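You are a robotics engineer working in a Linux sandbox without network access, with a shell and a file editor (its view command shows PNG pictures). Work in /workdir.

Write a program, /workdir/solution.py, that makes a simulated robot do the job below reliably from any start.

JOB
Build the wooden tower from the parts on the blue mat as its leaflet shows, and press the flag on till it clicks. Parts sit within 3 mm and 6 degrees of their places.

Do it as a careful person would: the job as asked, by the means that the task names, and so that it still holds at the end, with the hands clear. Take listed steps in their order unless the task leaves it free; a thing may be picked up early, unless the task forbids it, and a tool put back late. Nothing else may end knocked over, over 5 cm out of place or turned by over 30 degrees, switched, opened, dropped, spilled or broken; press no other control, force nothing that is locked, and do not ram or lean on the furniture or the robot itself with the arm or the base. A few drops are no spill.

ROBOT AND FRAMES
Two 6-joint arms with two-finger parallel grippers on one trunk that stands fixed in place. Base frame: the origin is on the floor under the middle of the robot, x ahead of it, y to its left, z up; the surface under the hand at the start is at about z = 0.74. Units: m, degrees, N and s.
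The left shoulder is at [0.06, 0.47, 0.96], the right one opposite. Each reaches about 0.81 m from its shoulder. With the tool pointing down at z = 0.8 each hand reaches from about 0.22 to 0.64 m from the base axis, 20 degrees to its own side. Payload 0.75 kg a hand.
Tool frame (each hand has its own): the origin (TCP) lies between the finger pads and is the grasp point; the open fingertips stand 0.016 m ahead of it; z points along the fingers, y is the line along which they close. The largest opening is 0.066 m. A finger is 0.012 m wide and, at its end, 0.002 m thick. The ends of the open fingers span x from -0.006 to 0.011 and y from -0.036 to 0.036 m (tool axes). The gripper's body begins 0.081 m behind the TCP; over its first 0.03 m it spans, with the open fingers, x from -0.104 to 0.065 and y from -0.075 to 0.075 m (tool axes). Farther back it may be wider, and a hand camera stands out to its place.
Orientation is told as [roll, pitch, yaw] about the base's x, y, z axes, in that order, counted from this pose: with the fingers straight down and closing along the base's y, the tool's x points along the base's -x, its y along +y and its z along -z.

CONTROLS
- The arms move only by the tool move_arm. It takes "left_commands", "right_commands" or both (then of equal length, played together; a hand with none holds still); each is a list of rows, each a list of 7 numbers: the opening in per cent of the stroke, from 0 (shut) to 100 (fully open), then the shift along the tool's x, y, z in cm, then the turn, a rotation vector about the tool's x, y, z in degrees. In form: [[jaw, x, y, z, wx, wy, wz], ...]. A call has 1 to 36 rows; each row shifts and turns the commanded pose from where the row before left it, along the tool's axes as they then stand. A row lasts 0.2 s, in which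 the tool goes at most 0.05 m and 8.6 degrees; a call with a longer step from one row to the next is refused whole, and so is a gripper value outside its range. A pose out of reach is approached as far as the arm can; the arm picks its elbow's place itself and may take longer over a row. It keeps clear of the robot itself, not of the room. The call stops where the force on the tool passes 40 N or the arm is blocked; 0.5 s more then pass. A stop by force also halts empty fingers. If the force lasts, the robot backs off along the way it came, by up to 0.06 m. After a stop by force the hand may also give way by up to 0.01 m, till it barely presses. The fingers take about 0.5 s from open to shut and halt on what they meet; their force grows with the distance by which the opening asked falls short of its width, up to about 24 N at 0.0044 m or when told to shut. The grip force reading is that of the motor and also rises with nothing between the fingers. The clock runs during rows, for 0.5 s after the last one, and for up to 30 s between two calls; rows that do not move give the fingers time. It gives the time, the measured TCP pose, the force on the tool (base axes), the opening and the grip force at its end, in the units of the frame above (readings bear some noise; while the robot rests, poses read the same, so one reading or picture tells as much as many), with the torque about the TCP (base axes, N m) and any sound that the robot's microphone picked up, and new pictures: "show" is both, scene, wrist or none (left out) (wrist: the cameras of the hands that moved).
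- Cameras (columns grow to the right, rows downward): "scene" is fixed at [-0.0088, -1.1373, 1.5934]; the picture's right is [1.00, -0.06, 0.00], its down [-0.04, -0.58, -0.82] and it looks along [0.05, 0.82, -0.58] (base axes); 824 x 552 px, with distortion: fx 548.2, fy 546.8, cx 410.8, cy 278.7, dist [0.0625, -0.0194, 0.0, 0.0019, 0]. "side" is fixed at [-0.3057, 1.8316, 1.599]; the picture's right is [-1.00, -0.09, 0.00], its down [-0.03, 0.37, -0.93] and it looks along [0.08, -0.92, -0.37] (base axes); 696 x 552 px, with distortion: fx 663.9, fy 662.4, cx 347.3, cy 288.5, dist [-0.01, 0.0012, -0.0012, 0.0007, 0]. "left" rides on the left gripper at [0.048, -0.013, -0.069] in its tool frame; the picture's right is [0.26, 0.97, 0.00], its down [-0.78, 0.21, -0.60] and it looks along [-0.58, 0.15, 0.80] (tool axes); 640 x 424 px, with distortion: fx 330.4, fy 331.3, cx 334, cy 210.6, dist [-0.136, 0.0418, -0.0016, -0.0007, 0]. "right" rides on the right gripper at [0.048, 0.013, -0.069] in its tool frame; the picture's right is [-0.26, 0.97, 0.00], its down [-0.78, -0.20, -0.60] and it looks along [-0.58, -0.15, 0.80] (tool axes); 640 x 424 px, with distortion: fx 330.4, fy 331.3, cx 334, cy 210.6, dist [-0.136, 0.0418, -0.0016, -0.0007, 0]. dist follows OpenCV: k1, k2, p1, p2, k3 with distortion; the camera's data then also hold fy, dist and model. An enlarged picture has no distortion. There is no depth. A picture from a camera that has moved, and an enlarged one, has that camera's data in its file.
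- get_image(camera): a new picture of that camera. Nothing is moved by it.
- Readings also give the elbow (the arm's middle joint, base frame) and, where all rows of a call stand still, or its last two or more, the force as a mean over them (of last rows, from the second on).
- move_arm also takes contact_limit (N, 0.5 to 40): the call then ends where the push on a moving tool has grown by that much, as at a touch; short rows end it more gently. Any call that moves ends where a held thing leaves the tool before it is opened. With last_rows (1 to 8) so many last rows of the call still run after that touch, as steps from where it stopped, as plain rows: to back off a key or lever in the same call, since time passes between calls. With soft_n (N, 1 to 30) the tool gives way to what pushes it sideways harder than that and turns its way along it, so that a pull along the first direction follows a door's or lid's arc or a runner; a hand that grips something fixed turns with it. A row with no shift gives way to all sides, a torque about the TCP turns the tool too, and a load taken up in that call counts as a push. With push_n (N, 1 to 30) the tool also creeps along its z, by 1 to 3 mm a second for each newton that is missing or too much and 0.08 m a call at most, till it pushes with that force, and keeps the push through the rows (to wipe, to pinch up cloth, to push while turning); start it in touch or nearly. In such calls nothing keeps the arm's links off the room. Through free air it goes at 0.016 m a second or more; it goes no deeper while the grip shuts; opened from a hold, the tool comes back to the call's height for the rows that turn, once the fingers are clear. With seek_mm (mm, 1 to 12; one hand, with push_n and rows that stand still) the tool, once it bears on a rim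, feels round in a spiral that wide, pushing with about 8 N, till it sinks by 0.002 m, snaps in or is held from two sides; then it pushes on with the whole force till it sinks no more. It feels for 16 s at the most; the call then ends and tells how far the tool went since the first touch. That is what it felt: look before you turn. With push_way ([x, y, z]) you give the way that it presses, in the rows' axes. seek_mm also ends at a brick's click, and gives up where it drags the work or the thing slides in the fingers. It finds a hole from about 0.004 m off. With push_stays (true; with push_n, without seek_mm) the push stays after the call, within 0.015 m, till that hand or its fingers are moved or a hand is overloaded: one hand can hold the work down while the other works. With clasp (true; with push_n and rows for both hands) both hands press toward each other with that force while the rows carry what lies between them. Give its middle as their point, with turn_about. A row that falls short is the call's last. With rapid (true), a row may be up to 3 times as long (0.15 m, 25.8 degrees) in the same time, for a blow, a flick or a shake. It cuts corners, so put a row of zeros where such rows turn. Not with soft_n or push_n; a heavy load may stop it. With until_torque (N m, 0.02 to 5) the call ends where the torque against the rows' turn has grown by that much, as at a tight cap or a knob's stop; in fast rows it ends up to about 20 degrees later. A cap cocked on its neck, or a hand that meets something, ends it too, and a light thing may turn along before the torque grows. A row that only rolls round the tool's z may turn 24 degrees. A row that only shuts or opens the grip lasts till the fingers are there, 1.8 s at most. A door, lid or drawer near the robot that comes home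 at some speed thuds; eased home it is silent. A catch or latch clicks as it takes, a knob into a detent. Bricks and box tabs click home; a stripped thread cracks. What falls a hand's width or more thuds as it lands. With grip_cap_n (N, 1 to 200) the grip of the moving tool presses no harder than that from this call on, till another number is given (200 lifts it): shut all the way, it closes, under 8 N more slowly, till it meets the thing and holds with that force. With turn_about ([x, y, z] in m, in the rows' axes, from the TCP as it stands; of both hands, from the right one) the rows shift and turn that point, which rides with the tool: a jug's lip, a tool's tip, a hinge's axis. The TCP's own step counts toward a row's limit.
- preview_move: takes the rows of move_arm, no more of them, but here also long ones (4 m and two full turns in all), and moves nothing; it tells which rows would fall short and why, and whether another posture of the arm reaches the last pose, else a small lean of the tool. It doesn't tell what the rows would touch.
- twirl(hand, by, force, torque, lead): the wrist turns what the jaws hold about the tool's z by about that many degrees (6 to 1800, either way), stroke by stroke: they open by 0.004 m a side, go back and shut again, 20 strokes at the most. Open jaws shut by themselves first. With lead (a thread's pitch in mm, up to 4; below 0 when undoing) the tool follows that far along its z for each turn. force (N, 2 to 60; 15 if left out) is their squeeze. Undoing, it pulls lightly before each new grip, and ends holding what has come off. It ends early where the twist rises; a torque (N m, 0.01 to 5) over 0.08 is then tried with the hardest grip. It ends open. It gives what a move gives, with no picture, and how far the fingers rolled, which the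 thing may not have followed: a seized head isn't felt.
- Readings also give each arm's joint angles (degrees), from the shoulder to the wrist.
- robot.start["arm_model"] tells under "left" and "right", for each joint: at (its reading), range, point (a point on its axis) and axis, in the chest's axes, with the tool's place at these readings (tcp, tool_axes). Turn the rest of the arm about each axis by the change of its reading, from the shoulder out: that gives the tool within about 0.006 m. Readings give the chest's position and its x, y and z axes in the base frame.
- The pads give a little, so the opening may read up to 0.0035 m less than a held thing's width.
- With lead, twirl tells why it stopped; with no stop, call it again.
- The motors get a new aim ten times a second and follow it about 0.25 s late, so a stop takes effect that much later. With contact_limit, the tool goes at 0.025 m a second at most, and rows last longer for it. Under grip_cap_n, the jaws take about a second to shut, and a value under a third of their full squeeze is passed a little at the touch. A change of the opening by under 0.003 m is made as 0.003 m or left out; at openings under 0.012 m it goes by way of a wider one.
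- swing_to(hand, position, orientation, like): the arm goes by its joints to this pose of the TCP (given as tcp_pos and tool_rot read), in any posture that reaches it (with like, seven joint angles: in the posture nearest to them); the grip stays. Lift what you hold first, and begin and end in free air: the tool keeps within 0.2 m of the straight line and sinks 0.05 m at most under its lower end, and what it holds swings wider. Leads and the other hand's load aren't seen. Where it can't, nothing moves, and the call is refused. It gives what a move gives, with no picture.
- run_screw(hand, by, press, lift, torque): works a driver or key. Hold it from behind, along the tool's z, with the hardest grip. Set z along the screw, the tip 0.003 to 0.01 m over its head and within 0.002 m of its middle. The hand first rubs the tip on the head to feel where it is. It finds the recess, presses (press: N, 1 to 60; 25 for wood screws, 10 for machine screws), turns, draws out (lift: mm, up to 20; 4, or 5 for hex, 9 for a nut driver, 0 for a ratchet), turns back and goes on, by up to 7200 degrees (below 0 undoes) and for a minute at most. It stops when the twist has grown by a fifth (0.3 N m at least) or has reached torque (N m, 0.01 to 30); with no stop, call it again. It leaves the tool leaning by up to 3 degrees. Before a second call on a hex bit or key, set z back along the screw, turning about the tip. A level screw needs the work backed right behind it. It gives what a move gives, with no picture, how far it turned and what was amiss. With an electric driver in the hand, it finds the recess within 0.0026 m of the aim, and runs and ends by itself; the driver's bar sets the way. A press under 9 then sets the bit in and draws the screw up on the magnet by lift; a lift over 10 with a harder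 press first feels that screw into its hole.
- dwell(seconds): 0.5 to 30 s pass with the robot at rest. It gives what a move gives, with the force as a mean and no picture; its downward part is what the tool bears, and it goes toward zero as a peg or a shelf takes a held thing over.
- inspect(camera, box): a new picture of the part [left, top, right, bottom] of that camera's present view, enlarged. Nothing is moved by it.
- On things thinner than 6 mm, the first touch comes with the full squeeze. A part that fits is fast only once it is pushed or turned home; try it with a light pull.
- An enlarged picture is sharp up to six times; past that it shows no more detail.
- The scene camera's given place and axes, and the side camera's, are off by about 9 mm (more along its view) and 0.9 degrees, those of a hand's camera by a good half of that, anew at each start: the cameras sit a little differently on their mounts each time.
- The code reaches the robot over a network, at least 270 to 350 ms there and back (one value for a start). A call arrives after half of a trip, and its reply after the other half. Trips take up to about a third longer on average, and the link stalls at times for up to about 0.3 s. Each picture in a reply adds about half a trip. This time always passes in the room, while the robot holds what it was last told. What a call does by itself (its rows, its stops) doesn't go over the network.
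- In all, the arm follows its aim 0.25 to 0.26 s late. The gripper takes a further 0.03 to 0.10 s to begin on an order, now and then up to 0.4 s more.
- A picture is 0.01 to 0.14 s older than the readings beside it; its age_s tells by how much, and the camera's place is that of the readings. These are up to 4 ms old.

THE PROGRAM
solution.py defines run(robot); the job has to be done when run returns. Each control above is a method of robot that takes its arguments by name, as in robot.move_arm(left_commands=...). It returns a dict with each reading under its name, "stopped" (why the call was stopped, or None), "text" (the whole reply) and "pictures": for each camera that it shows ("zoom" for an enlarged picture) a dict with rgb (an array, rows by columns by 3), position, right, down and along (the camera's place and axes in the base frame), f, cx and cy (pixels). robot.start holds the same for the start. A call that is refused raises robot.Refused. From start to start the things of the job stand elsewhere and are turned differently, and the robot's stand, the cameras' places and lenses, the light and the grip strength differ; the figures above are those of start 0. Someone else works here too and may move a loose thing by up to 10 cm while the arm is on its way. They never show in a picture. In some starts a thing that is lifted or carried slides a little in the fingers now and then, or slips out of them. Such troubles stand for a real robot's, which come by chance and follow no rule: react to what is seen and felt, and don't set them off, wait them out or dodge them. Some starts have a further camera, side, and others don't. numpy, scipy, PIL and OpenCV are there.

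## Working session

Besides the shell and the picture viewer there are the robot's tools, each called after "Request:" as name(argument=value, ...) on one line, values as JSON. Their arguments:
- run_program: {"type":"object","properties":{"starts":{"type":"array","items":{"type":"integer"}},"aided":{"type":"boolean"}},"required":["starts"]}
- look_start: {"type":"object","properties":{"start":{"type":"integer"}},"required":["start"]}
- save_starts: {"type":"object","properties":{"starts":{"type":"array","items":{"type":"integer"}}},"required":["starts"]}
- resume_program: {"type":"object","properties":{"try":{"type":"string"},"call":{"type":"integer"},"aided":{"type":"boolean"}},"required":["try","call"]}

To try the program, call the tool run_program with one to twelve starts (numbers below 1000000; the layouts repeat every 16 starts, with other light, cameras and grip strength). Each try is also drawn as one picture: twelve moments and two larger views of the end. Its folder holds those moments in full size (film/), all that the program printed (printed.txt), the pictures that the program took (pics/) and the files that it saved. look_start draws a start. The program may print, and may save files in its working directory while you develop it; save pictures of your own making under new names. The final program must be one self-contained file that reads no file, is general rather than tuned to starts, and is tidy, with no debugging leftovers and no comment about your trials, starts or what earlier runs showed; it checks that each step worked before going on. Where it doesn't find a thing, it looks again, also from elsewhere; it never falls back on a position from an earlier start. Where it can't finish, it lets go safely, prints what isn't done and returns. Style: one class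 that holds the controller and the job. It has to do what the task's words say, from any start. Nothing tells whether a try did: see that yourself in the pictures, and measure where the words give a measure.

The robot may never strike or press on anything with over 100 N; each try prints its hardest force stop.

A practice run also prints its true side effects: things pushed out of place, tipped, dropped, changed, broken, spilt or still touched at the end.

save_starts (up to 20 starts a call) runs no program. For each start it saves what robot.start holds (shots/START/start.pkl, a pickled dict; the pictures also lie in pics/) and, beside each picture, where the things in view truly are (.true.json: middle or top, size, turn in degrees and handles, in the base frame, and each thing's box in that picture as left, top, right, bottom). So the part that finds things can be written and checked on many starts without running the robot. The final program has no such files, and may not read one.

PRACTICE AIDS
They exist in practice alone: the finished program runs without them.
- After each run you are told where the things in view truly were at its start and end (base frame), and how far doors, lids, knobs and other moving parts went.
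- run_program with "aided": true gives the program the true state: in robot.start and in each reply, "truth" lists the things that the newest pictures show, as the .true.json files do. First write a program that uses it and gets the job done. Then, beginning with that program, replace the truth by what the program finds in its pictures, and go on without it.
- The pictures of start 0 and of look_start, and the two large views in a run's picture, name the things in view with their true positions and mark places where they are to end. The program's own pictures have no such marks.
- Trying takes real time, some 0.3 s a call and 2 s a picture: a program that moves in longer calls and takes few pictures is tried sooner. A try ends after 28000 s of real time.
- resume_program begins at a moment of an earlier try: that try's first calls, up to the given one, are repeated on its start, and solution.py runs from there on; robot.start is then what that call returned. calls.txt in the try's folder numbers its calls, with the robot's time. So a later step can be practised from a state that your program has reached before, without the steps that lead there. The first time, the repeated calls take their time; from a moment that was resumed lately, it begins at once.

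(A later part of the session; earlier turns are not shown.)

```bash
cd /workdir && cat src/a_base.py src/b_shapes.py
```

```text
"""Builds the wooden tower on the blue mat, guided by the two hand cameras.

Lengths are in millimetres and angles in radians, except in the calls to the robot.
A pose is a 4 x 4 matrix. A part's own origin lies in the middle of its foot.
"""
import itertools
from types import SimpleNamespace as Record

import cv2
import numpy as np
from scipy.optimize import least_squares
from scipy.spatial import ConvexHull
from scipy.spatial.transform import Rotation

DEG = np.pi / 180
X, Y, Z = np.eye(3)
HANDS = ("left", "right")

# ---------------------------------------------------------------- poses


def unit(v):
    return v / (np.linalg.norm(v, axis=-1, keepdims=True) + 1e-12)


def pose(position=(0, 0, 0), turn=(0, 0, 0)):
    """Poses from positions and rotation vectors."""
    position, turn = np.asarray(position, float), np.asarray(turn, float)
    out = np.zeros(np.broadcast_shapes(position.shape, turn.shape)[:-1] + (4, 4))
    turned = Rotation.from_rotvec(turn.reshape(-1, 3)).as_matrix()
    out[..., :3, :3] = turned.reshape(turn.shape + (3,))
    out[..., :3, 3] = position
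    out[..., 3, 3] = 1
    return out


def spin(axis, angle):
    return pose(turn=np.multiply.outer(angle, axis))


def inv(t):
    return np.linalg.inv(t)


def apply(t, points):
    return points @ np.swapaxes(t[..., :3, :3], -1, -2) + t[..., None, :3, 3]


def rotvec(t):
    turned = t[..., :3, :3]
    return Rotation.from_matrix(turned.reshape(-1, 3, 3)).as_rotvec().reshape(turned.shape[:-1])


def offset(start, end, point=(0, 0, 0)):
    """Shift of a body's point and the body's turn between two poses, in the outer axes."""
    return np.concatenate([((end - start) @ np.r_[point, 1])[..., :3], rotvec(end @ inv(start))], -1)


def nudge(t, step, point=(0, 0, 0)):
    """The pose that lies by the given offset from t."""
    step, centre = np.asarray(step, float), (t @ np.r_[point, 1])[..., :3]
    return pose(centre + step[..., :3], step[..., 3:]) @ pose(-centre) @ t


def heading(t):
    return np.arctan2(t[..., 1, 0] - t[..., 0, 1], t[..., 0, 0] + t[..., 1, 1])


def grid(*axes):
    return np.stack(np.meshgrid(*axes, indexing="ij"), -1).reshape(-1, len(axes)).astype(float)


# ---------------------------------------------------------------- arm geometry

SHOULDER = {"left": np.array([60, 470, 960.0]), "right": np.array([60, -470, 960.0])}
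JOINT_SIGN = {"left": np.array([-1, 1, 1, -1, 1, -1]), "right": np.ones(6)}
UPPER_ARM, FOREARM, HAND_LENGTH = np.array([60, 0, 300.0]), 300.0, 200.0
FULL_OPENING = 66.1
JOINT_LOW = np.array([-120, -70, 27, -125, 14, -170]) * DEG
JOINT_HIGH = np.array([120, 68, 160, 125, 121, 170]) * DEG
POINTING_DOWN = spin(Y, np.pi)


def arm_poses(hand, q):
    """Poses of the elbow, the wrist and the tool at the joint angles q."""
    q = np.moveaxis(q, -1, 0)
    elbow = pose(SHOULDER[hand]) @ spin(Z, q[0]) @ spin(Y, q[1]) @ pose(UPPER_ARM)
    wrist = elbow @ spin(Y, q[2] - np.pi / 2) @ pose(FOREARM * X) @ spin(X, q[3])
    return elbow, wrist, wrist @ spin(Y, q[4]) @ spin(X, q[5]) @ pose(HAND_LENGTH * X, np.pi / 2 * Y)


def forward(hand, q):
    return arm_poses(hand, q)[2]


def jacobian(hand, q):
    return offset(forward(hand, q), forward(hand, q + 1e-6 * np.eye(6))).T / 1e-6


def backward(hand, tool):
    """Joint angles for tool poses, with the elbow up; the arm stretches toward what is too far."""
    x, y, z = np.moveaxis(tool[..., :3, 3] - HAND_LENGTH * tool[..., :3, 2] - SHOULDER[hand], -1, 0)
    upper, crank = np.linalg.norm(UPPER_ARM), np.arctan2(UPPER_ARM[0], UPPER_ARM[2])
    bend = np.arccos(np.clip((x * x + y * y + z * z - upper ** 2 - FOREARM ** 2) / (2 * upper * FOREARM), -1, 1))
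    waist, elbow = np.arctan2(y, x), bend + crank
    lift = np.arctan2(np.hypot(x, y), z) - np.arctan2(FOREARM * np.sin(bend), upper + FOREARM * np.cos(bend)) - crank
    m = spin(Y, np.pi / 2 - lift - elbow) @ spin(Z, -waist) @ tool @ spin(Y, -np.pi / 2)
    return np.stack([waist, lift, elbow, np.arctan2(m[..., 1, 0], -m[..., 2, 0]),
                     np.arccos(np.clip(m[..., 0, 0], -1, 1)), np.arctan2(m[..., 0, 1], m[..., 0, 2])], -1)


def joint_room(q):
    """How far the joints are from the ends of their working ranges, and the hand's camera from the forearm."""
    folded = JOINT_HIGH[4] - q[..., 4] + 25 * DEG * np.cos(q[..., 5])
    return np.minimum(np.minimum(q - JOINT_LOW, JOINT_HIGH - q).min(-1), folded)


def read_tool(reading, hand):
    turn = Rotation.from_euler("xyz", reading[hand + "_tool_rot"], degrees=True).as_rotvec()
    return pose(np.array(reading[hand + "_tcp_pos"]) * 1000, turn) @ POINTING_DOWN


def read_joints(reading, hand):
    """The joint readings, refined by the tool's position, which is read more finely."""
    q = np.delete(reading[hand + "_joint angles"], 2) * DEG * JOINT_SIGN[hand]
    weight = np.array([10, 10, 10, 1200, 1200, 1200.0])
    slope = jacobian(hand, q) * weight[:, None]
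    miss = offset(forward(hand, q), read_tool(reading, hand)) * weight
    return q + np.linalg.solve(slope.T @ slope + 1e6 * np.eye(6), slope.T @ miss)


# ---------------------------------------------------------------- shapes
#
# A piece is a pair of lists: convex solids, each given by its corners, and edges,
# each given by its two ends, the normals of the faces on either side, and its kind.

CREASE, PRINTED, OUTLINE = range(3)


def square(width, z, x=0, y=0, depth=None):
    half = np.array([width, depth or width]) / 2
    return np.c_[np.array([[-1, -1], [1, -1], [1, 1], [-1, 1]]) * half + [x, y], np.full(4, z)]


def circle(diameter, z, sides=24):
    angle = np.arange(sides) * 2 * np.pi / sides
    return np.c_[diameter / 2 * np.cos(angle), diameter / 2 * np.sin(angle), np.full(sides, z)]


def loft(*rings, hole=False, stands=False, smooth=()):
    """The solid, or the hole, that a stack of rings spans."""
    solids, edges, faces = [], [], [np.tile(Z if stands or hole else -Z, (len(rings[0]), 1))]
    for low, high in zip(rings, rings[1:]):
        normal = unit(np.cross(np.roll(low + high, -1, 0) - low - high, high - low)) * (-1 if hole else 1)
        faces.append(normal)
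        solids += [] if hole else [np.r_[low, high]]
        edges += zip(low, high, normal, np.roll(normal, 1, 0), itertools.repeat(OUTLINE if len(low) > 4 else CREASE))
    faces.append(np.tile(Z, (len(rings[0]), 1)))
    for k, ring in enumerate(rings):
        kind = OUTLINE if k in smooth else CREASE
        edges += zip(ring, np.roll(ring, -1, 0), faces[k], faces[k + 1], itertools.repeat(kind))
    return solids, edges


def plate(width, bottom, top, holes=()):
    """A square plate with holes, each given as x, y, width and depth."""
    solids, edges = [], loft(square(width, bottom), square(width, top), stands=bottom > 0)[1]
    for x, y, w, d in holes:
        edges += loft(square(w, bottom, x, y, d), square(w, top, x, y, d), hole=True)[1]
    cuts = np.unique([-width / 2, width / 2] + [x + side * w / 2 for x, _, w, _ in holes for side in (-1, 1)])
    for x0, x1 in zip(cuts, cuts[1:]):
        gaps = [y + side * d / 2 for x, y, w, d in holes for side in (-1, 1) if abs(x0 + x1 - 2 * x) < w]
        ends = sorted(gaps + [-width / 2, width / 2])
        solids += [grid((x0, x1), span, (bottom, top)) for span in zip(ends[::2], ends[1::2])]
    return solids, edges


def corner_holes(distance, width):
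    return [(x, y, width, width) for x, y in grid((-distance, distance), (-distance, distance))]


def peg(width, z, height, bevel, at=0):
    return loft(square(width, z, at, at), square(width, z + height - bevel, at, at),
                square(width - 2 * bevel, z + height, at, at), stands=True)


def socket(width):
    """The rim of a square hole in the underside."""
    rim = square(width, 0)
    return [], [(a, b, -Z, -Z, CREASE) for a, b in zip(rim, np.roll(rim, 1, 0))]


def truss(foot, foot_height, top, height, rows, lean=0, bevel=0):
    """A leg or a shaft: an upright foot under a tapering body with a printed lattice."""
    low, high = square(foot, foot_height), square(top, height, lean, lean)
    sole = [square(foot - 2 * bevel, 0)] if bevel else []
    solids, edges = loft(*sole, square(foot, bevel), low, high)
    levels = np.linspace(0.011, 0.985, rows + 1)[:, None]
    for k in range(4):
        normal = unit(np.cross(low[k] - low[k - 1], high[k] - low[k]))
        a, b = (low[i] + levels * (high[i] - low[i]) for i in (k - 1, k))
        a, b = a + 0.052 * (b - a), b + 0.052 * (a - b)
        lines = [*zip(a[:-1], b[1:]), *zip(b[:-1], a[1:]), *zip(a[1:-1], b[1:-1])]
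        edges += [(p, q, normal, normal, PRINTED) for p, q in lines]
    return solids, edges


def arch(outer, inner, spring, outer_rise, inner_rise, thickness):
    angle, side = np.linspace(0, np.pi, 11), thickness / 2 * Y
    curves = [np.r_[[r * X], np.c_[r * np.cos(angle), 0 * angle, spring + rise * np.sin(angle)], [-r * X]]
              for r, rise in ((outer, outer_rise), (inner, inner_rise))]
    edges = [(curves[0][k] + s, curves[1][k] + s, -Z, unit(s), CREASE) for k in (0, -1) for s in (side, -side)]
    for curve, sign in zip(curves, (1, -1)):
        normal = np.r_[[-Z], sign * unit(np.cross(Y, np.diff(curve, axis=0))), [-Z]]
        for k, point in enumerate(curve):
            edges.append((point - side, point + side, normal[k], normal[k + 1], OUTLINE if point[2] else CREASE))
            edges += [(curve[k - 1] + s, point + s, normal[k], unit(s), CREASE) for s in (side, -side) if k]
    blocks = [np.r_[curves[0][k:k + 2], curves[1][k:k + 2]] for k in range(len(angle) + 1)]
    return [np.r_[block + side, block - side] for block in blocks], edges


def cloth(near, far, bottom, top):
    """The flag's three upright stripes."""
    lines = [([x, 0, bottom], [x, 0, top]) for x in np.linspace(near, far, 4)[1:]]
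    lines += [([near, 0, z], [far, 0, z]) for z in (bottom, top)]
    return [grid((near, far), (-0.3, 0.3), (bottom, top))], [
        (p + 0.3 * n, q + 0.3 * n, n, n, CREASE) for p, q in lines for n in (Y, -Y)]


def finger(side):
    """One finger of the shut gripper, in the tool's axes. Only the edges near its tip are matched."""
    def section(z, x0, x1, y0, y1):
        return square(x1 - x0, z, (x0 + x1) / 2, side * (y0 + y1) / 2, y1 - y0)

    tip, middle = section(15.8, -1.4, 8.4, 0, 1.74), section(-18.2, -13.6, 14.9, 3.6, 17.5)
    knee, root = section(-52, -28, 29, 5, 26), section(-72, -24, 22, 5, 26)
    solids, edges = loft(middle, tip)
    return solids + [np.r_[middle, knee], np.r_[knee, root]], edges[:4] + edges[8:]


def make_shape(*pieces, spacing=2.0, symmetry=4):
    """Samples the edges of the pieces and keeps the bounding planes of their solids."""
    solids = [solid for piece in pieces for solid in piece[0]]
    start, end, first, second, kind = map(np.array, zip(*(edge for piece in pieces for edge in piece[1])))
    counts = np.maximum(1, np.round(np.linalg.norm(end - start, axis=1) / spacing)).astype(int)
    edge = np.repeat(np.arange(len(counts)), counts)
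    share = np.concatenate([(np.arange(count) + 0.5) / count for count in counts])[:, None]
    planes = [np.unique(ConvexHull(solid).equations.round(5), axis=0) for solid in solids]
    corners = np.concatenate(solids)
    centre = (corners.min(0) + corners.max(0)) / 2
    return Record(points=start[edge] + share * (end - start)[edge], along=unit(end - start)[edge],
                  normals=np.array([first[edge], second[edge]]), kind=kind[edge], solids=solids,
                  planes=np.array([np.resize(p, (max(map(len, planes)), 4)) for p in planes]),
                  corners=corners, centre=centre, radius=np.linalg.norm(corners - centre, axis=1).max(),
                  alike=spin(Z, np.arange(symmetry) * 2 * np.pi / symmetry))


def resting_poses(shape):
    """The ways a shape can rest, upright first, each with its centre over the origin."""
    mass = np.average([s.mean(0) for s in shape.solids], 0, [ConvexHull(s).volume for s in shape.solids])
    faces, downs = ConvexHull(shape.corners).equations, [-Z]
    for face in faces[np.argsort(-faces @ np.r_[mass, 1])]:
        foot = mass - (face @ np.r_[mass, 1]) * face[:3]
        known = (shape.alike[:, :3, :3] @ face[:3] @ np.transpose(downs)).max() > 0.6
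        if not known and (faces @ np.r_[foot, 1]).max() < 0.01:
            downs.append(face[:3])
    turns = [pose(turn=Rotation.align_vectors([-Z], [down])[0].as_rotvec()) for down in downs]
    return [pose(-np.r_[centre_of(shape, t)[:2], apply(t, shape.corners)[:, 2].min()]) @ t for t in turns]


def centre_of(shape, at):
    return (at @ np.r_[shape.centre, 1])[..., :3]


def span_of(shape, at):
    """The radius of a body as seen from above."""
    return np.linalg.norm((apply(at, shape.corners) - centre_of(shape, at))[:, :2], axis=1).max()


BASE_SLOTS = [(60, 0, 12.8, 54.8), (-60, 0, 12.8, 54.8), (0, 60, 54.8, 12.8), (0, -60, 54.8, 12.8)]
DECK_WELL = [(0, 0, 26, 26)]
SHAPES = {
    "base": make_shape(loft(square(147.4, 0), square(150, 1.3), square(150, 8)),
                       plate(150, 8, 14, corner_holes(49, 32.8) + BASE_SLOTS), spacing=4),
    "large leg": make_shape(truss(32, 15.6, 22.2, 60, 3, 14.7, 1.2), peg(8, 60, 6.1, 1.8, 14.7), symmetry=1),
    "arch": make_shape(arch(27, 17.15, 16.1, 27.1, 19.4, 11.8), symmetry=2),
    "large deck": make_shape(plate(100, 0, 7, corner_holes(34.2, 9.6) + DECK_WELL),
                             plate(96, 7, 11.9, corner_holes(27, 20.8) + DECK_WELL), spacing=3),
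    "small leg": make_shape(truss(20, 13.3, 14.1, 45.9, 3, 8.8, 1.2), peg(7, 45.9, 6.1, 1.8, 8.8), symmetry=1),
    "small deck": make_shape(plate(58, 0, 7, corner_holes(18.1, 8.3)), plate(54, 7, 11.9, [(0, 0, 35, 35)])),
    "wide shaft": make_shape(truss(34, 13.2, 26.1, 41.9, 2, 0, 1.2), peg(12, 41.9, 8, 1.4)),
    "middle shaft": make_shape(truss(26, 9.3, 20.2, 38.5, 3), peg(9.1, 38.5, 8.1, 1.4), socket(12.8)),
    "narrow shaft": make_shape(truss(20, 9.3, 16, 34.5, 3), peg(7, 34.5, 8.1, 1.4), socket(10.2)),
    "cabin": make_shape(loft(square(26, 0), square(26, 11.9)), peg(7.1, 11.9, 7.1, 1.2), socket(8.2), spacing=1.5),
    "dome": make_shape(loft(circle(19, 0), circle(19, 9.8), circle(17.1, 13.9), circle(12, 17), smooth=(1, 2)),
                       loft(circle(5, 17, 12), circle(5, 22, 12), circle(3.2, 23, 12), stands=True),
                       socket(7.4), spacing=1.2),
    "flag": make_shape(loft(circle(14, 0), circle(14, 10.2), circle(2.1, 12.5), smooth=(2,)), cloth(1.2, 19.7, 23.2, 35.7),
                       loft(circle(2.1, 12.4, 12), circle(2.1, 36.6, 12), smooth=(0, 1)), spacing=1.2, symmetry=1),
}
RESTS = {name: resting_poses(shape) for name, shape in SHAPES.items()}
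FINGERS = {side: make_shape(finger(side), spacing=1) for side in (-1, 1)}


def fingers_at(tool, opening):
    return [(FINGERS[side], tool @ pose(side * opening / 2 * Y)) for side in (-1, 1)]
```

```bash
cd /workdir && cat src/c_vision.py src/d_plan.py
```

```text
# ---------------------------------------------------------------- matching shapes to pictures
#
# A body is a pair of a shape and its pose. A spread holds the standard deviations
# of a pose: three of the shape's centre and three of its turn, in the base's axes.


def make_view(picture, camera, cover=()):
    """A picture without distortion, the camera's pose, and the bodies that hide things in it."""
    rgb, focal, middle = picture["rgb"], picture["f"], np.array([picture["cx"], picture["cy"]])
    if "dist" in picture:
        lens, ideal = (np.array([[focal, 0, middle[0]], [0, fy, middle[1]], [0, 0, 1]]) for fy in (picture["fy"], focal))
        maps = cv2.initUndistortRectifyMap(lens, np.array(picture["dist"]), None, ideal, rgb.shape[1::-1], cv2.CV_32FC1)
        rgb = cv2.remap(rgb, *maps, cv2.INTER_CUBIC)
    return Record(rgb=rgb.astype("f4"), focal=focal, middle=middle, size=np.array(rgb.shape[1::-1]),
                  camera=camera, eye=camera[:3, 3], cover=list(cover), filtered={})


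def moved(view, by):
    """The same picture, with the camera and the cover moved by a pose."""
    camera = by @ view.camera
    return Record(**{**vars(view), "camera": camera, "eye": camera[:3, 3], "cover": [(s, by @ t) for s, t in view.cover]})


def project(view, points):
    """Pixels of points, and the points in the camera's axes."""
    local = (points - view.eye) @ view.camera[:3, :3]
    return local[..., :2] / np.maximum(local[..., 2:], 1) * view.focal + view.middle, local


def in_picture(view, pixels, margin=4):
    return ((pixels > margin) & (pixels < view.size - 1 - margin)).all(-1)


def pixels_per_mm(view, point):
    return view.focal / max(project(view, point)[1][2], 20)


def silhouette(view, bodies):
    mask = np.zeros(view.rgb.shape[:2], np.uint8)
    for shape, at in bodies:
        for solid in shape.solids:
            pixels = project(view, apply(at, solid))[0].clip(-9000, 9000)
            cv2.fillConvexPoly(mask, cv2.convexHull(pixels.round().astype(np.int32)), 1)
    return mask


def hidden(points, eye, bodies):
    """Which of the points the bodies hide from the eye."""
    out = np.zeros(len(points), bool)
    for shape, at in bodies:
        back = inv(at)
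        start = apply(back, points)
        ray = unit(apply(back, eye[None]) - start)
        near = np.flatnonzero(~out & (np.linalg.norm(np.cross(shape.centre - start, ray), axis=1) < shape.radius))
        normals = np.swapaxes(shape.planes[..., :3], 1, 2)
        height = (start[near] + 0.5 * ray[near]) @ normals + shape.planes[:, None, :, 3] + 0.02
        rate = ray[near] @ normals + 1e-9
        reach = -height / rate
        out[near] = (np.where(rate < 0, reach, 0).max(2).clip(0) < np.where(rate > 0, reach, 1e4).min(2)).any(0)
    return out


def facing(shape, at, eye):
    """Indices of the edge points that would show if nothing stood before them."""
    first, second = (shape.normals * unit(apply(inv(at), eye[None]) - shape.points)).sum(2)
    return np.flatnonzero(np.select([shape.kind == PRINTED, shape.kind == OUTLINE],
                                    [first > 0.22, first * second < 0], np.maximum(first, second) > 0.02))


def edge_points(view, bodies, cover=None):
    """The edge points of the bodies in the picture; with a cover, only those that nothing hides."""
    points, along, kind = [], [], []
    for shape, at in bodies:
        index = facing(shape, at, view.eye)
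        points.append(apply(at, shape.points[index]))
        along.append(shape.along[index] @ at[:3, :3].T)
        kind.append(shape.kind[index])
    points, along, kind = map(np.concatenate, (points, along, kind))
    if cover is not None:
        keep = in_picture(view, project(view, points)[0])
        keep[keep] = ~hidden(points[keep], view.eye, bodies + cover)
        points, along, kind = points[keep], along[keep], kind[keep]
    pixels, local = project(view, points)
    run = (project(view, points + 0.01 * along)[0] - pixels) / 0.01
    normal, scale = unit(run[:, ::-1] * [1, -1]), view.focal / np.maximum(local[:, 2:], 1)
    slope = (np.c_[normal, -(normal * (pixels - view.middle)).sum(1) / view.focal] * scale) @ view.camera[:3, :3].T
    return Record(points=points, pixels=pixels, normal=normal, slope=slope, printed=kind == PRINTED,
                  weight=np.minimum(1, np.linalg.norm(run, axis=1) / scale[:, 0]))


def derivatives(view, blur):
    """The colours' two slopes and the brightness's three curvatures, relative to the light nearby."""
    if blur not in view.filtered:
        smooth = cv2.GaussianBlur(view.rgb, (0, 0), blur)
        light = cv2.blur(smooth, (int(4 * blur) * 2 + 1,) * 2) + 25
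        grey = smooth[..., :2].mean(2)
        bends = np.dstack([cv2.Sobel(grey, -1, *order, scale=blur ** 2 / 4) for order in ((2, 0), (1, 1), (0, 2))])
        view.filtered[blur] = [cv2.Sobel(smooth, -1, *order, scale=blur / 8) / light for order in ((1, 0), (0, 1))]
        view.filtered[blur].append(bends / light[..., :2].mean(2, keepdims=True))
    return view.filtered[blur]


def edge_offers(view, edges, reach):
    """For each edge point, the offsets and strengths of the best like-running edges of the picture near it."""
    blur = 1.2 if reach < 12 else 2.4
    steps = np.arange(-int(2 * reach / blur) - 1, int(2 * reach / blur) + 2) * blur / 2
    normal = edges.normal[:, None, None]
    taps = (edges.pixels[:, None, None] + steps[:, None, None] * normal
            + np.array([[-2], [0], [2]]) * blur * normal[..., ::-1] * [1, -1])
    gx, gy, bend = (cv2.remap(layer, taps.astype("f4").reshape(len(taps), -1, 2), None, cv2.INTER_LINEAR)
                    .reshape(len(taps), -1, 3, 3).mean(2) for layer in derivatives(view, blur))
    a, b = edges.normal.T[..., None]
    xx, xy, yy = np.moveaxis(bend, 2, 0)
    printed = edges.printed[:, None]
    across = np.where(printed, xx * a * a + 2 * xy * a * b + yy * b * b,
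                      np.linalg.norm(gx * a[..., None] + gy * b[..., None], axis=2))
    astray = np.where(printed, abs(xx * b * b - 2 * xy * a * b + yy * a * a) + abs((yy - xx) * a * b + xy * (a * a - b * b)),
                      np.linalg.norm(gy * a[..., None] - gx * b[..., None], axis=2))
    before, here, after = across[:, :-2], across[:, 1:-1], across[:, 2:]
    peak = (here > before) & (here >= after)
    offsets = steps[1:-1] + peak * blur / 4 * (before - after) / np.minimum(before + after - 2 * here, -1e-9)
    strength = np.maximum(across - 1.5 * astray, 0)[:, 1:-1] * peak
    strength = strength ** 2 / (strength ** 2 + 0.02 ** 2) * np.sqrt(strength / (strength.max(1, keepdims=True) + 1e-9))
    best = np.argsort(-strength, 1)[:, :4]
    return np.take_along_axis(offsets, best, 1), np.take_along_axis(strength, best, 1)


def agree(offsets, strength, expected, width):
    """The offset that each edge point most likely has, and the belief that it has been found at all."""
    belief = strength * np.exp(-0.5 * ((offsets - expected[:, None]) / width) ** 2)
    total = belief.sum(1)
    return (belief * offsets).sum(1) / (total + 1e-9), total / (total + 0.15)


def fit(view, shape, guess, spread, widths=(3, 2, 1.4, 1, 1), start=None, cover=(), attached=()):
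    """Lays a shape's edges, and those of the bodies attached to it, onto the picture's.

    The result holds the pose, the share of the visible edges that were found (score),
    the share of its edges that are visible (seen) and the weight of the evidence (information).
    """
    at, prior = guess if start is None else start, np.diag(np.asarray(spread, float) ** -2)
    for width in widths:
        bodies = [(shape, at)] + [(s, at @ t) for s, t in attached]
        edges = edge_points(view, bodies, view.cover + list(cover))
        if len(edges.points) < 8:
            return Record(pose=at, score=0.0, seen=0, information=0 * prior)
        offers = edge_offers(view, edges, 3 * width)
        slope = np.c_[edges.slope, np.cross(edges.points - centre_of(shape, at), edges.slope)]
        pull, step = prior @ offset(at, guess, shape.centre), np.zeros(6)
        for _ in range(5):
            offsets, belief = agree(*offers, slope @ step, width)
            weighted = slope.T * belief * edges.weight * 0.4 / width ** 2
            step = np.linalg.solve(weighted @ slope + prior, weighted @ offsets + pull)
        at = nudge(at, step, shape.centre)
    score = np.average(agree(*offers, slope @ step, 1.0)[1], weights=edges.weight)
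    return Record(pose=at, score=score, seen=len(slope) / len(edge_points(view, bodies).points), information=weighted @ slope)


def edge_likeness(view, slack):
    """For eight directions, how much each pixel looks like lying within slack of such an edge."""
    if ("likeness", slack) not in view.filtered:
        gx, gy, _ = derivatives(view, 1.2)
        covered = cv2.dilate(silhouette(view, view.cover), np.ones((9, 9))) > 0
        layers = []
        for a, b in zip(np.cos(np.arange(8) * np.pi / 8).tolist(), np.sin(np.arange(8) * np.pi / 8).tolist()):
            edge = (np.linalg.norm(gx * a + gy * b, axis=2) - 2 * np.linalg.norm(gy * a - gx * b, axis=2)).clip(0) ** 2
            edge = cv2.dilate(edge / (edge + 0.03 ** 2), cv2.getStructuringElement(cv2.MORPH_ELLIPSE, (slack | 1,) * 2))
            layers.append(np.where(covered, 0.2, cv2.GaussianBlur(edge, (0, 0), slack / 2.5)))
        view.filtered["likeness", slack] = np.pad(layers, ((0, 0), (1, 1), (1, 1)), constant_values=0.2)
    return view.filtered["likeness", slack]


def rate(view, bodies, shifts, slack, cover=None):
    """A quick score of the bodies for each of many small shifts."""
    edges = edge_points(view, bodies, cover)
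    if not len(edges.points):
        return np.zeros(len(shifts))
    some = np.linspace(0, len(edges.points) - 1, min(90, len(edges.points))).astype(int)
    layers = edge_likeness(view, slack)
    layer = np.round(np.arctan2(*edges.normal[some].T[::-1]) * 8 / np.pi).astype(int) % 8
    x, y, z = (project(view, edges.points[some])[1].T[:, None].astype("f4")
               + (shifts @ view.camera[:3, :3]).T[..., None].astype("f4"))
    column, row = ((v / z * float(view.focal) + float(mid + 1.5)).astype(np.int32).clip(0, size + 1)
                   for v, mid, size in zip((x, y), view.middle, view.size))
    return layers[layer, row, column].mean(1)


def search(view, shape, guess, spread, cover=(), attached=(), tries=3):
    """Like fit, for a guess that may be too far off for the nearest edges to be the right ones."""
    scale = pixels_per_mm(view, centre_of(shape, guess))
    pitch = np.clip(max(spread[:3]) / 3, 3 / scale, 10 / scale)

    def around(deviations, step):
        steps = grid(*(np.arange(-n, n + 1) for n in (2.5 * np.array(deviations) / step).astype(int))) * step
        steps = steps[np.linalg.norm(steps / deviations, axis=1) < 2.8]
        return steps, 0.005 * ((steps / deviations) ** 2).sum(1)

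    (shifts, shift_cost), found = around(spread[:3], pitch), []
    for turn, turn_cost in zip(*around(spread[3:], max(2 * pitch / shape.radius, max(spread[3:]) / 4))):
        at = nudge(guess, np.r_[0, 0, 0, turn], shape.centre)
        scores = rate(view, [(shape, at)] + [(s, at @ t) for s, t in attached], shifts,
                      int(np.ceil(pitch * scale / 2) * 2 - 1), list(cover) or None) - shift_cost - turn_cost
        found += [(scores[k], pose(shifts[k]) @ at) for k in np.argsort(-scores)[:tries]]
    starts = [guess] + [at for _, at in sorted(found, key=lambda entry: -entry[0])[:tries]]
    widths = np.geomspace(max(2.0, 0.5 * pitch * scale), 1, 5)
    return max((fit(view, shape, guess, spread, widths, at, cover, attached) for at in starts), key=lambda f: f.score)


def wooden(view, shape, at):
    """Whether a fair share of a body has the colour of wood, or of brass."""
    red, green, blue = view.rgb[silhouette(view, [(shape, at)]) > 0].T
    return np.mean((red > 1.08 * green) & (green > 1.08 * blue)) > 0.25


def overlap(one, other):
    """Whether two parts are too near to each other for both to be there."""
    gap = centre_of(one.shape, one.pose) - centre_of(other.shape, other.pose)
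    return np.linalg.norm(gap[:2]) < 0.6 * (span_of(one.shape, one.pose) + span_of(other.shape, other.pose))


def candidates(view, shape, rests, middle, reach, level, count):
    """The likeliest poses of a shape that rests within reach of the middle; level gives the height below it."""
    scale = pixels_per_mm(view, middle)
    pitch = max(3.6 / scale, shape.radius / 20, 1.5)
    spots = grid(*[np.arange(-reach, reach, pitch)] * 2, [0]) + middle
    spots[:, 2] = level(spots)
    spots = spots[in_picture(view, project(view, spots + shape.centre[2] * Z)[0], 12)]
    span = span_of(shape, np.eye(4))
    turns = [spin(Z, yaw) @ rest for rest in rests for yaw in (
        np.arange(0, 2 * np.pi / len(shape.alike), 2 * pitch / span) if rest[2, 2] > 0.99 else
        np.arange(0, 2 * np.pi, 2 * pitch / shape.radius))]
    tiles = np.round((spots - middle) / 150) @ [100, 1, 0]
    best, which, found = np.zeros(len(spots)), np.zeros(len(spots), int), []
    for inside in (tiles == tile for tile in np.unique(tiles)):
        centre = spots[inside].mean(0)
        scores = [rate(view, [(shape, pose(centre) @ turn)], spots[inside] - centre, int(pitch * scale) | 1) for turn in turns]
        best[inside], which[inside] = np.max(scores, 0), np.argmax(scores, 0)
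    while len(found) < count and best.any():
        k = best.argmax()
        found.append(pose(spots[k]) @ turns[which[k]])
        best[np.linalg.norm(spots - spots[k], axis=1) < 0.5 * span] = 0
    return found


# ---------------------------------------------------------------- grasps and free room

TABLE, NEAR_EDGE = 740.0, 235
PAD = np.array([3.5, 0, 13])
STAND_OFF = 36
STOP_EFFORT = 5
MAP_CORNER, MAP_SIZE = np.array([100, -700]), np.array([800, 1400])
HAND_BOXES = [((-39, -79, -100), (30, 79, -69)), ((-42, -29, -132), (19, 29, -82)), ((-116, -28, -137), (-40, 28, -89)),
              ((37, -28, -94), (67, 28, -64)), ((-39, -39, -240), (39, 39, -130))]


def shell(low, high, spacing):
    """Points on the faces of a box."""
    points = grid(*(np.linspace(a, b, 2 + int((b - a) / spacing)) for a, b in zip(low, high)))
    return points[((points == low) | (points == high)).any(1)]


def skin(solid):
    """Points on the faces of a solid that is given by two rings of four corners."""
    u, v, w = grid(np.linspace(0, 1, 4), (0, 1), np.linspace(0, 1, 6)).T
    ring = np.c_[(1 - u) * (1 - v), u * (1 - v), u * v, (1 - u) * v]
    return np.c_[ring * (1 - w[:, None]), ring * w[:, None]] @ solid


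FINGER_POINTS = np.concatenate([skin(solid) for shape in FINGERS.values() for solid in shape.solids])
HAND_POINTS = np.concatenate([FINGER_POINTS] + [shell(*box, 16) for box in HAND_BOXES])
SPREADING = np.outer(np.repeat([-0.5, 0.5, 0], [len(FINGER_POINTS) // 2] * 2 + [len(HAND_POINTS) - len(FINGER_POINTS)]), Y)
FOREARM_POINTS = grid(np.arange(-280, 0, 14), (-33, 0, 33), (-33, 0, 33))


def hand_points(opening):
    return HAND_POINTS + np.multiply.outer(opening, SPREADING)


def arm_points(hand, q, carried):
    """Points on the forearm and points that ride with the tool, at the joint angles q."""
    _, wrist, tool = arm_poses(hand, q)
    return np.concatenate([apply(tool, carried), apply(wrist, FOREARM_POINTS)], -2)


def touches(shape, points):
    """Whether any of a set of points lies in the shape or very near it."""
    return np.any([(points @ planes[:, :3].T + planes[:, 3]).max(-1).min(-1) < 1 for planes in shape.planes], 0)


def unblocked(shape, tools, widths, openings):
    """Those of the grasps whose open fingers get past the part itself."""
    openings, blocked = np.minimum(openings, FULL_OPENING), False
    for back in (0, 8, 18):
        blocked |= touches(shape, apply(tools, hand_points(openings)[:, :len(FINGER_POINTS)] - back * Z))
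        for side, digit in FINGERS.items():
            at = tools @ pose(np.outer(side * openings / 2, Y) - back * Z)
            blocked |= touches(digit, apply(inv(at), shape.points[shape.kind != PRINTED][::3]))
    return Record(tools=tools[~blocked], widths=widths[~blocked], openings=openings[~blocked])


def make_grasps(shape, *pinches):
    """Tool poses in a part's axes. A pinch is a point, the line along which the fingers close, and the width there."""
    tools, widths = [], []
    about = spin(Y, np.arange(0, 360, 10) * DEG)[:, None] @ POINTING_DOWN @ spin(Z, np.array([0, np.pi])) @ pose(-PAD)
    lowest = apply(about, FINGER_POINTS[FINGER_POINTS[:, 2] > 15])[..., 2].min(-1)
    about = pose(np.multiply.outer((lowest[0, 0] - lowest).clip(0), Z)) @ about
    for point, line, width in pinches:
        frame = pose(point, Rotation.align_vectors([line], [Y])[0].as_rotvec())
        tools += list((shape.alike[:, None, None] @ frame @ about).reshape(-1, 4, 4))
        widths += [width] * (len(tools) - len(widths))
    keep = np.unique(np.round(tools, 3) + 0.0, axis=0, return_index=True)[1]
    tools, widths = np.array(tools)[keep], np.array(widths)[keep]
    return unblocked(shape, tools, widths, widths + 10)


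def rough_grasps(name, at):
    """A resting part's grasps, twisted about the vertical: good for moving it, though not for seating it."""
    grasps, twists = GRASPS[name], np.outer([-36, -18, 18, 36], [0, 0, 0, 0, 0, DEG])
    tools = inv(at) @ nudge((at @ grasps.tools)[:, None], twists, PAD).reshape(-1, 4, 4)
    widths = np.repeat(grasps.widths, len(twists))
    return unblocked(SHAPES[name], tools, widths, 1.25 * widths + 20)


def leaning(point, lean, width):
    return [(point, np.r_[axis[:2] * np.cos(lean), -np.sin(lean)], width) for axis in (X, Y)]


def all_round(height, width, degrees):
    return [((0, 0, height), (np.cos(angle), np.sin(angle), 0), width) for angle in np.array(degrees) * DEG]


PINCHES = {
    "base": [((0, 70.7, 12), Y, 8.6), ((49, 70.2, 12), Y, 9.6), ((-49, 70.2, 12), Y, 9.6)],
    "large leg": leaning((8.7, 8.7, 42), 18 * DEG, 25),
    "arch": [((0, 0, 38), Y, 11.8), ((0, 0, 12), X, 54)],
    "large deck": [((0, 31.5, 5.5), Y, 37)],
    "small leg": leaning((5, 5, 32), 15 * DEG, 16),
    "small deck": [((0, 0, 5.5), Y, 58)],
    "wide shaft": [((0, 0, 28), Y, 30)],
    "middle shaft": [((0, 0, 24), Y, 23)],
    "narrow shaft": [((0, 0, 21), Y, 18)],
    "cabin": [((0, 0, 7.5), Y, 26)],
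    "dome": all_round(7.5, 19, range(0, 90, 30)),
    "flag": all_round(6.5, 14, range(-80, 81, 20)),
}
GRASPS = {name: make_grasps(SHAPES[name], *pinches) for name, pinches in PINCHES.items()}


def level(t):
    """The upright pose on the table that is nearest to t."""
    return pose([*t[:2, 3], TABLE], heading(t) * Z)


def sits(at, goal):
    return (abs(offset(goal, at)) < [2.2, 2.2, 2, 4 * DEG, 4 * DEG, 5 * DEG]).all()


def cells(points):
    return tuple(np.moveaxis((points[..., :2] - MAP_CORNER).clip(0, MAP_SIZE - 1).astype(int), -1, 0))


def height_map(bodies, floor, margin):
    """The height of what stands on each square millimetre, with all bodies grown by the margin."""
    heights = np.full(MAP_SIZE, floor, "f4")
    for shape, at in bodies:
        for solid, planes in zip(shape.solids, shape.planes @ inv(at)):
            rows, columns = (slice(max(c.min() - int(margin) - 1, 0), c.max() + int(margin) + 2) for c in cells(apply(at, solid)))
            patch = heights[rows, columns]
            x, y = np.indices(patch.shape)[..., None] + (MAP_CORNER + [rows.start, columns.start] + 0.5)[:, None, None, None]
            upward = planes[:, 2] > -1e-6
            levels = (margin - planes[:, 3] - x * planes[:, 0] - y * planes[:, 1]) / np.where(upward, planes[:, 2] + 2e-6, planes[:, 2])
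            top = levels[..., upward].min(2)
            np.maximum(patch, top * (top > levels[..., ~upward].max(2)), out=patch)
    return heights


def intrusion(heights, points):
    """How far the deepest of a set of points lies under the heights."""
    return (heights[cells(points)] - points[..., 2]).max(-1)


def on_table(view, mask):
    """A mask of a picture as a map of the table."""
    spots = grid(*(corner + np.arange(size) for corner, size in zip(MAP_CORNER, MAP_SIZE)), [TABLE])
    return cv2.remap(mask.astype(np.uint8), project(view, spots)[0].astype("f4").reshape(*MAP_SIZE, 2), None, cv2.INTER_NEAREST) > 0


def outline(points):
    """The map's cells in the convex hull of the points."""
    hull = cv2.convexHull(np.transpose(cells(points)[::-1]).astype(np.int32).copy())
    return cv2.fillConvexPoly(np.zeros(MAP_SIZE, np.uint8), hull, 1) > 0


def distance_from(taken):
    return cv2.distanceTransform((~taken).astype(np.uint8), cv2.DIST_L2, 5)
```

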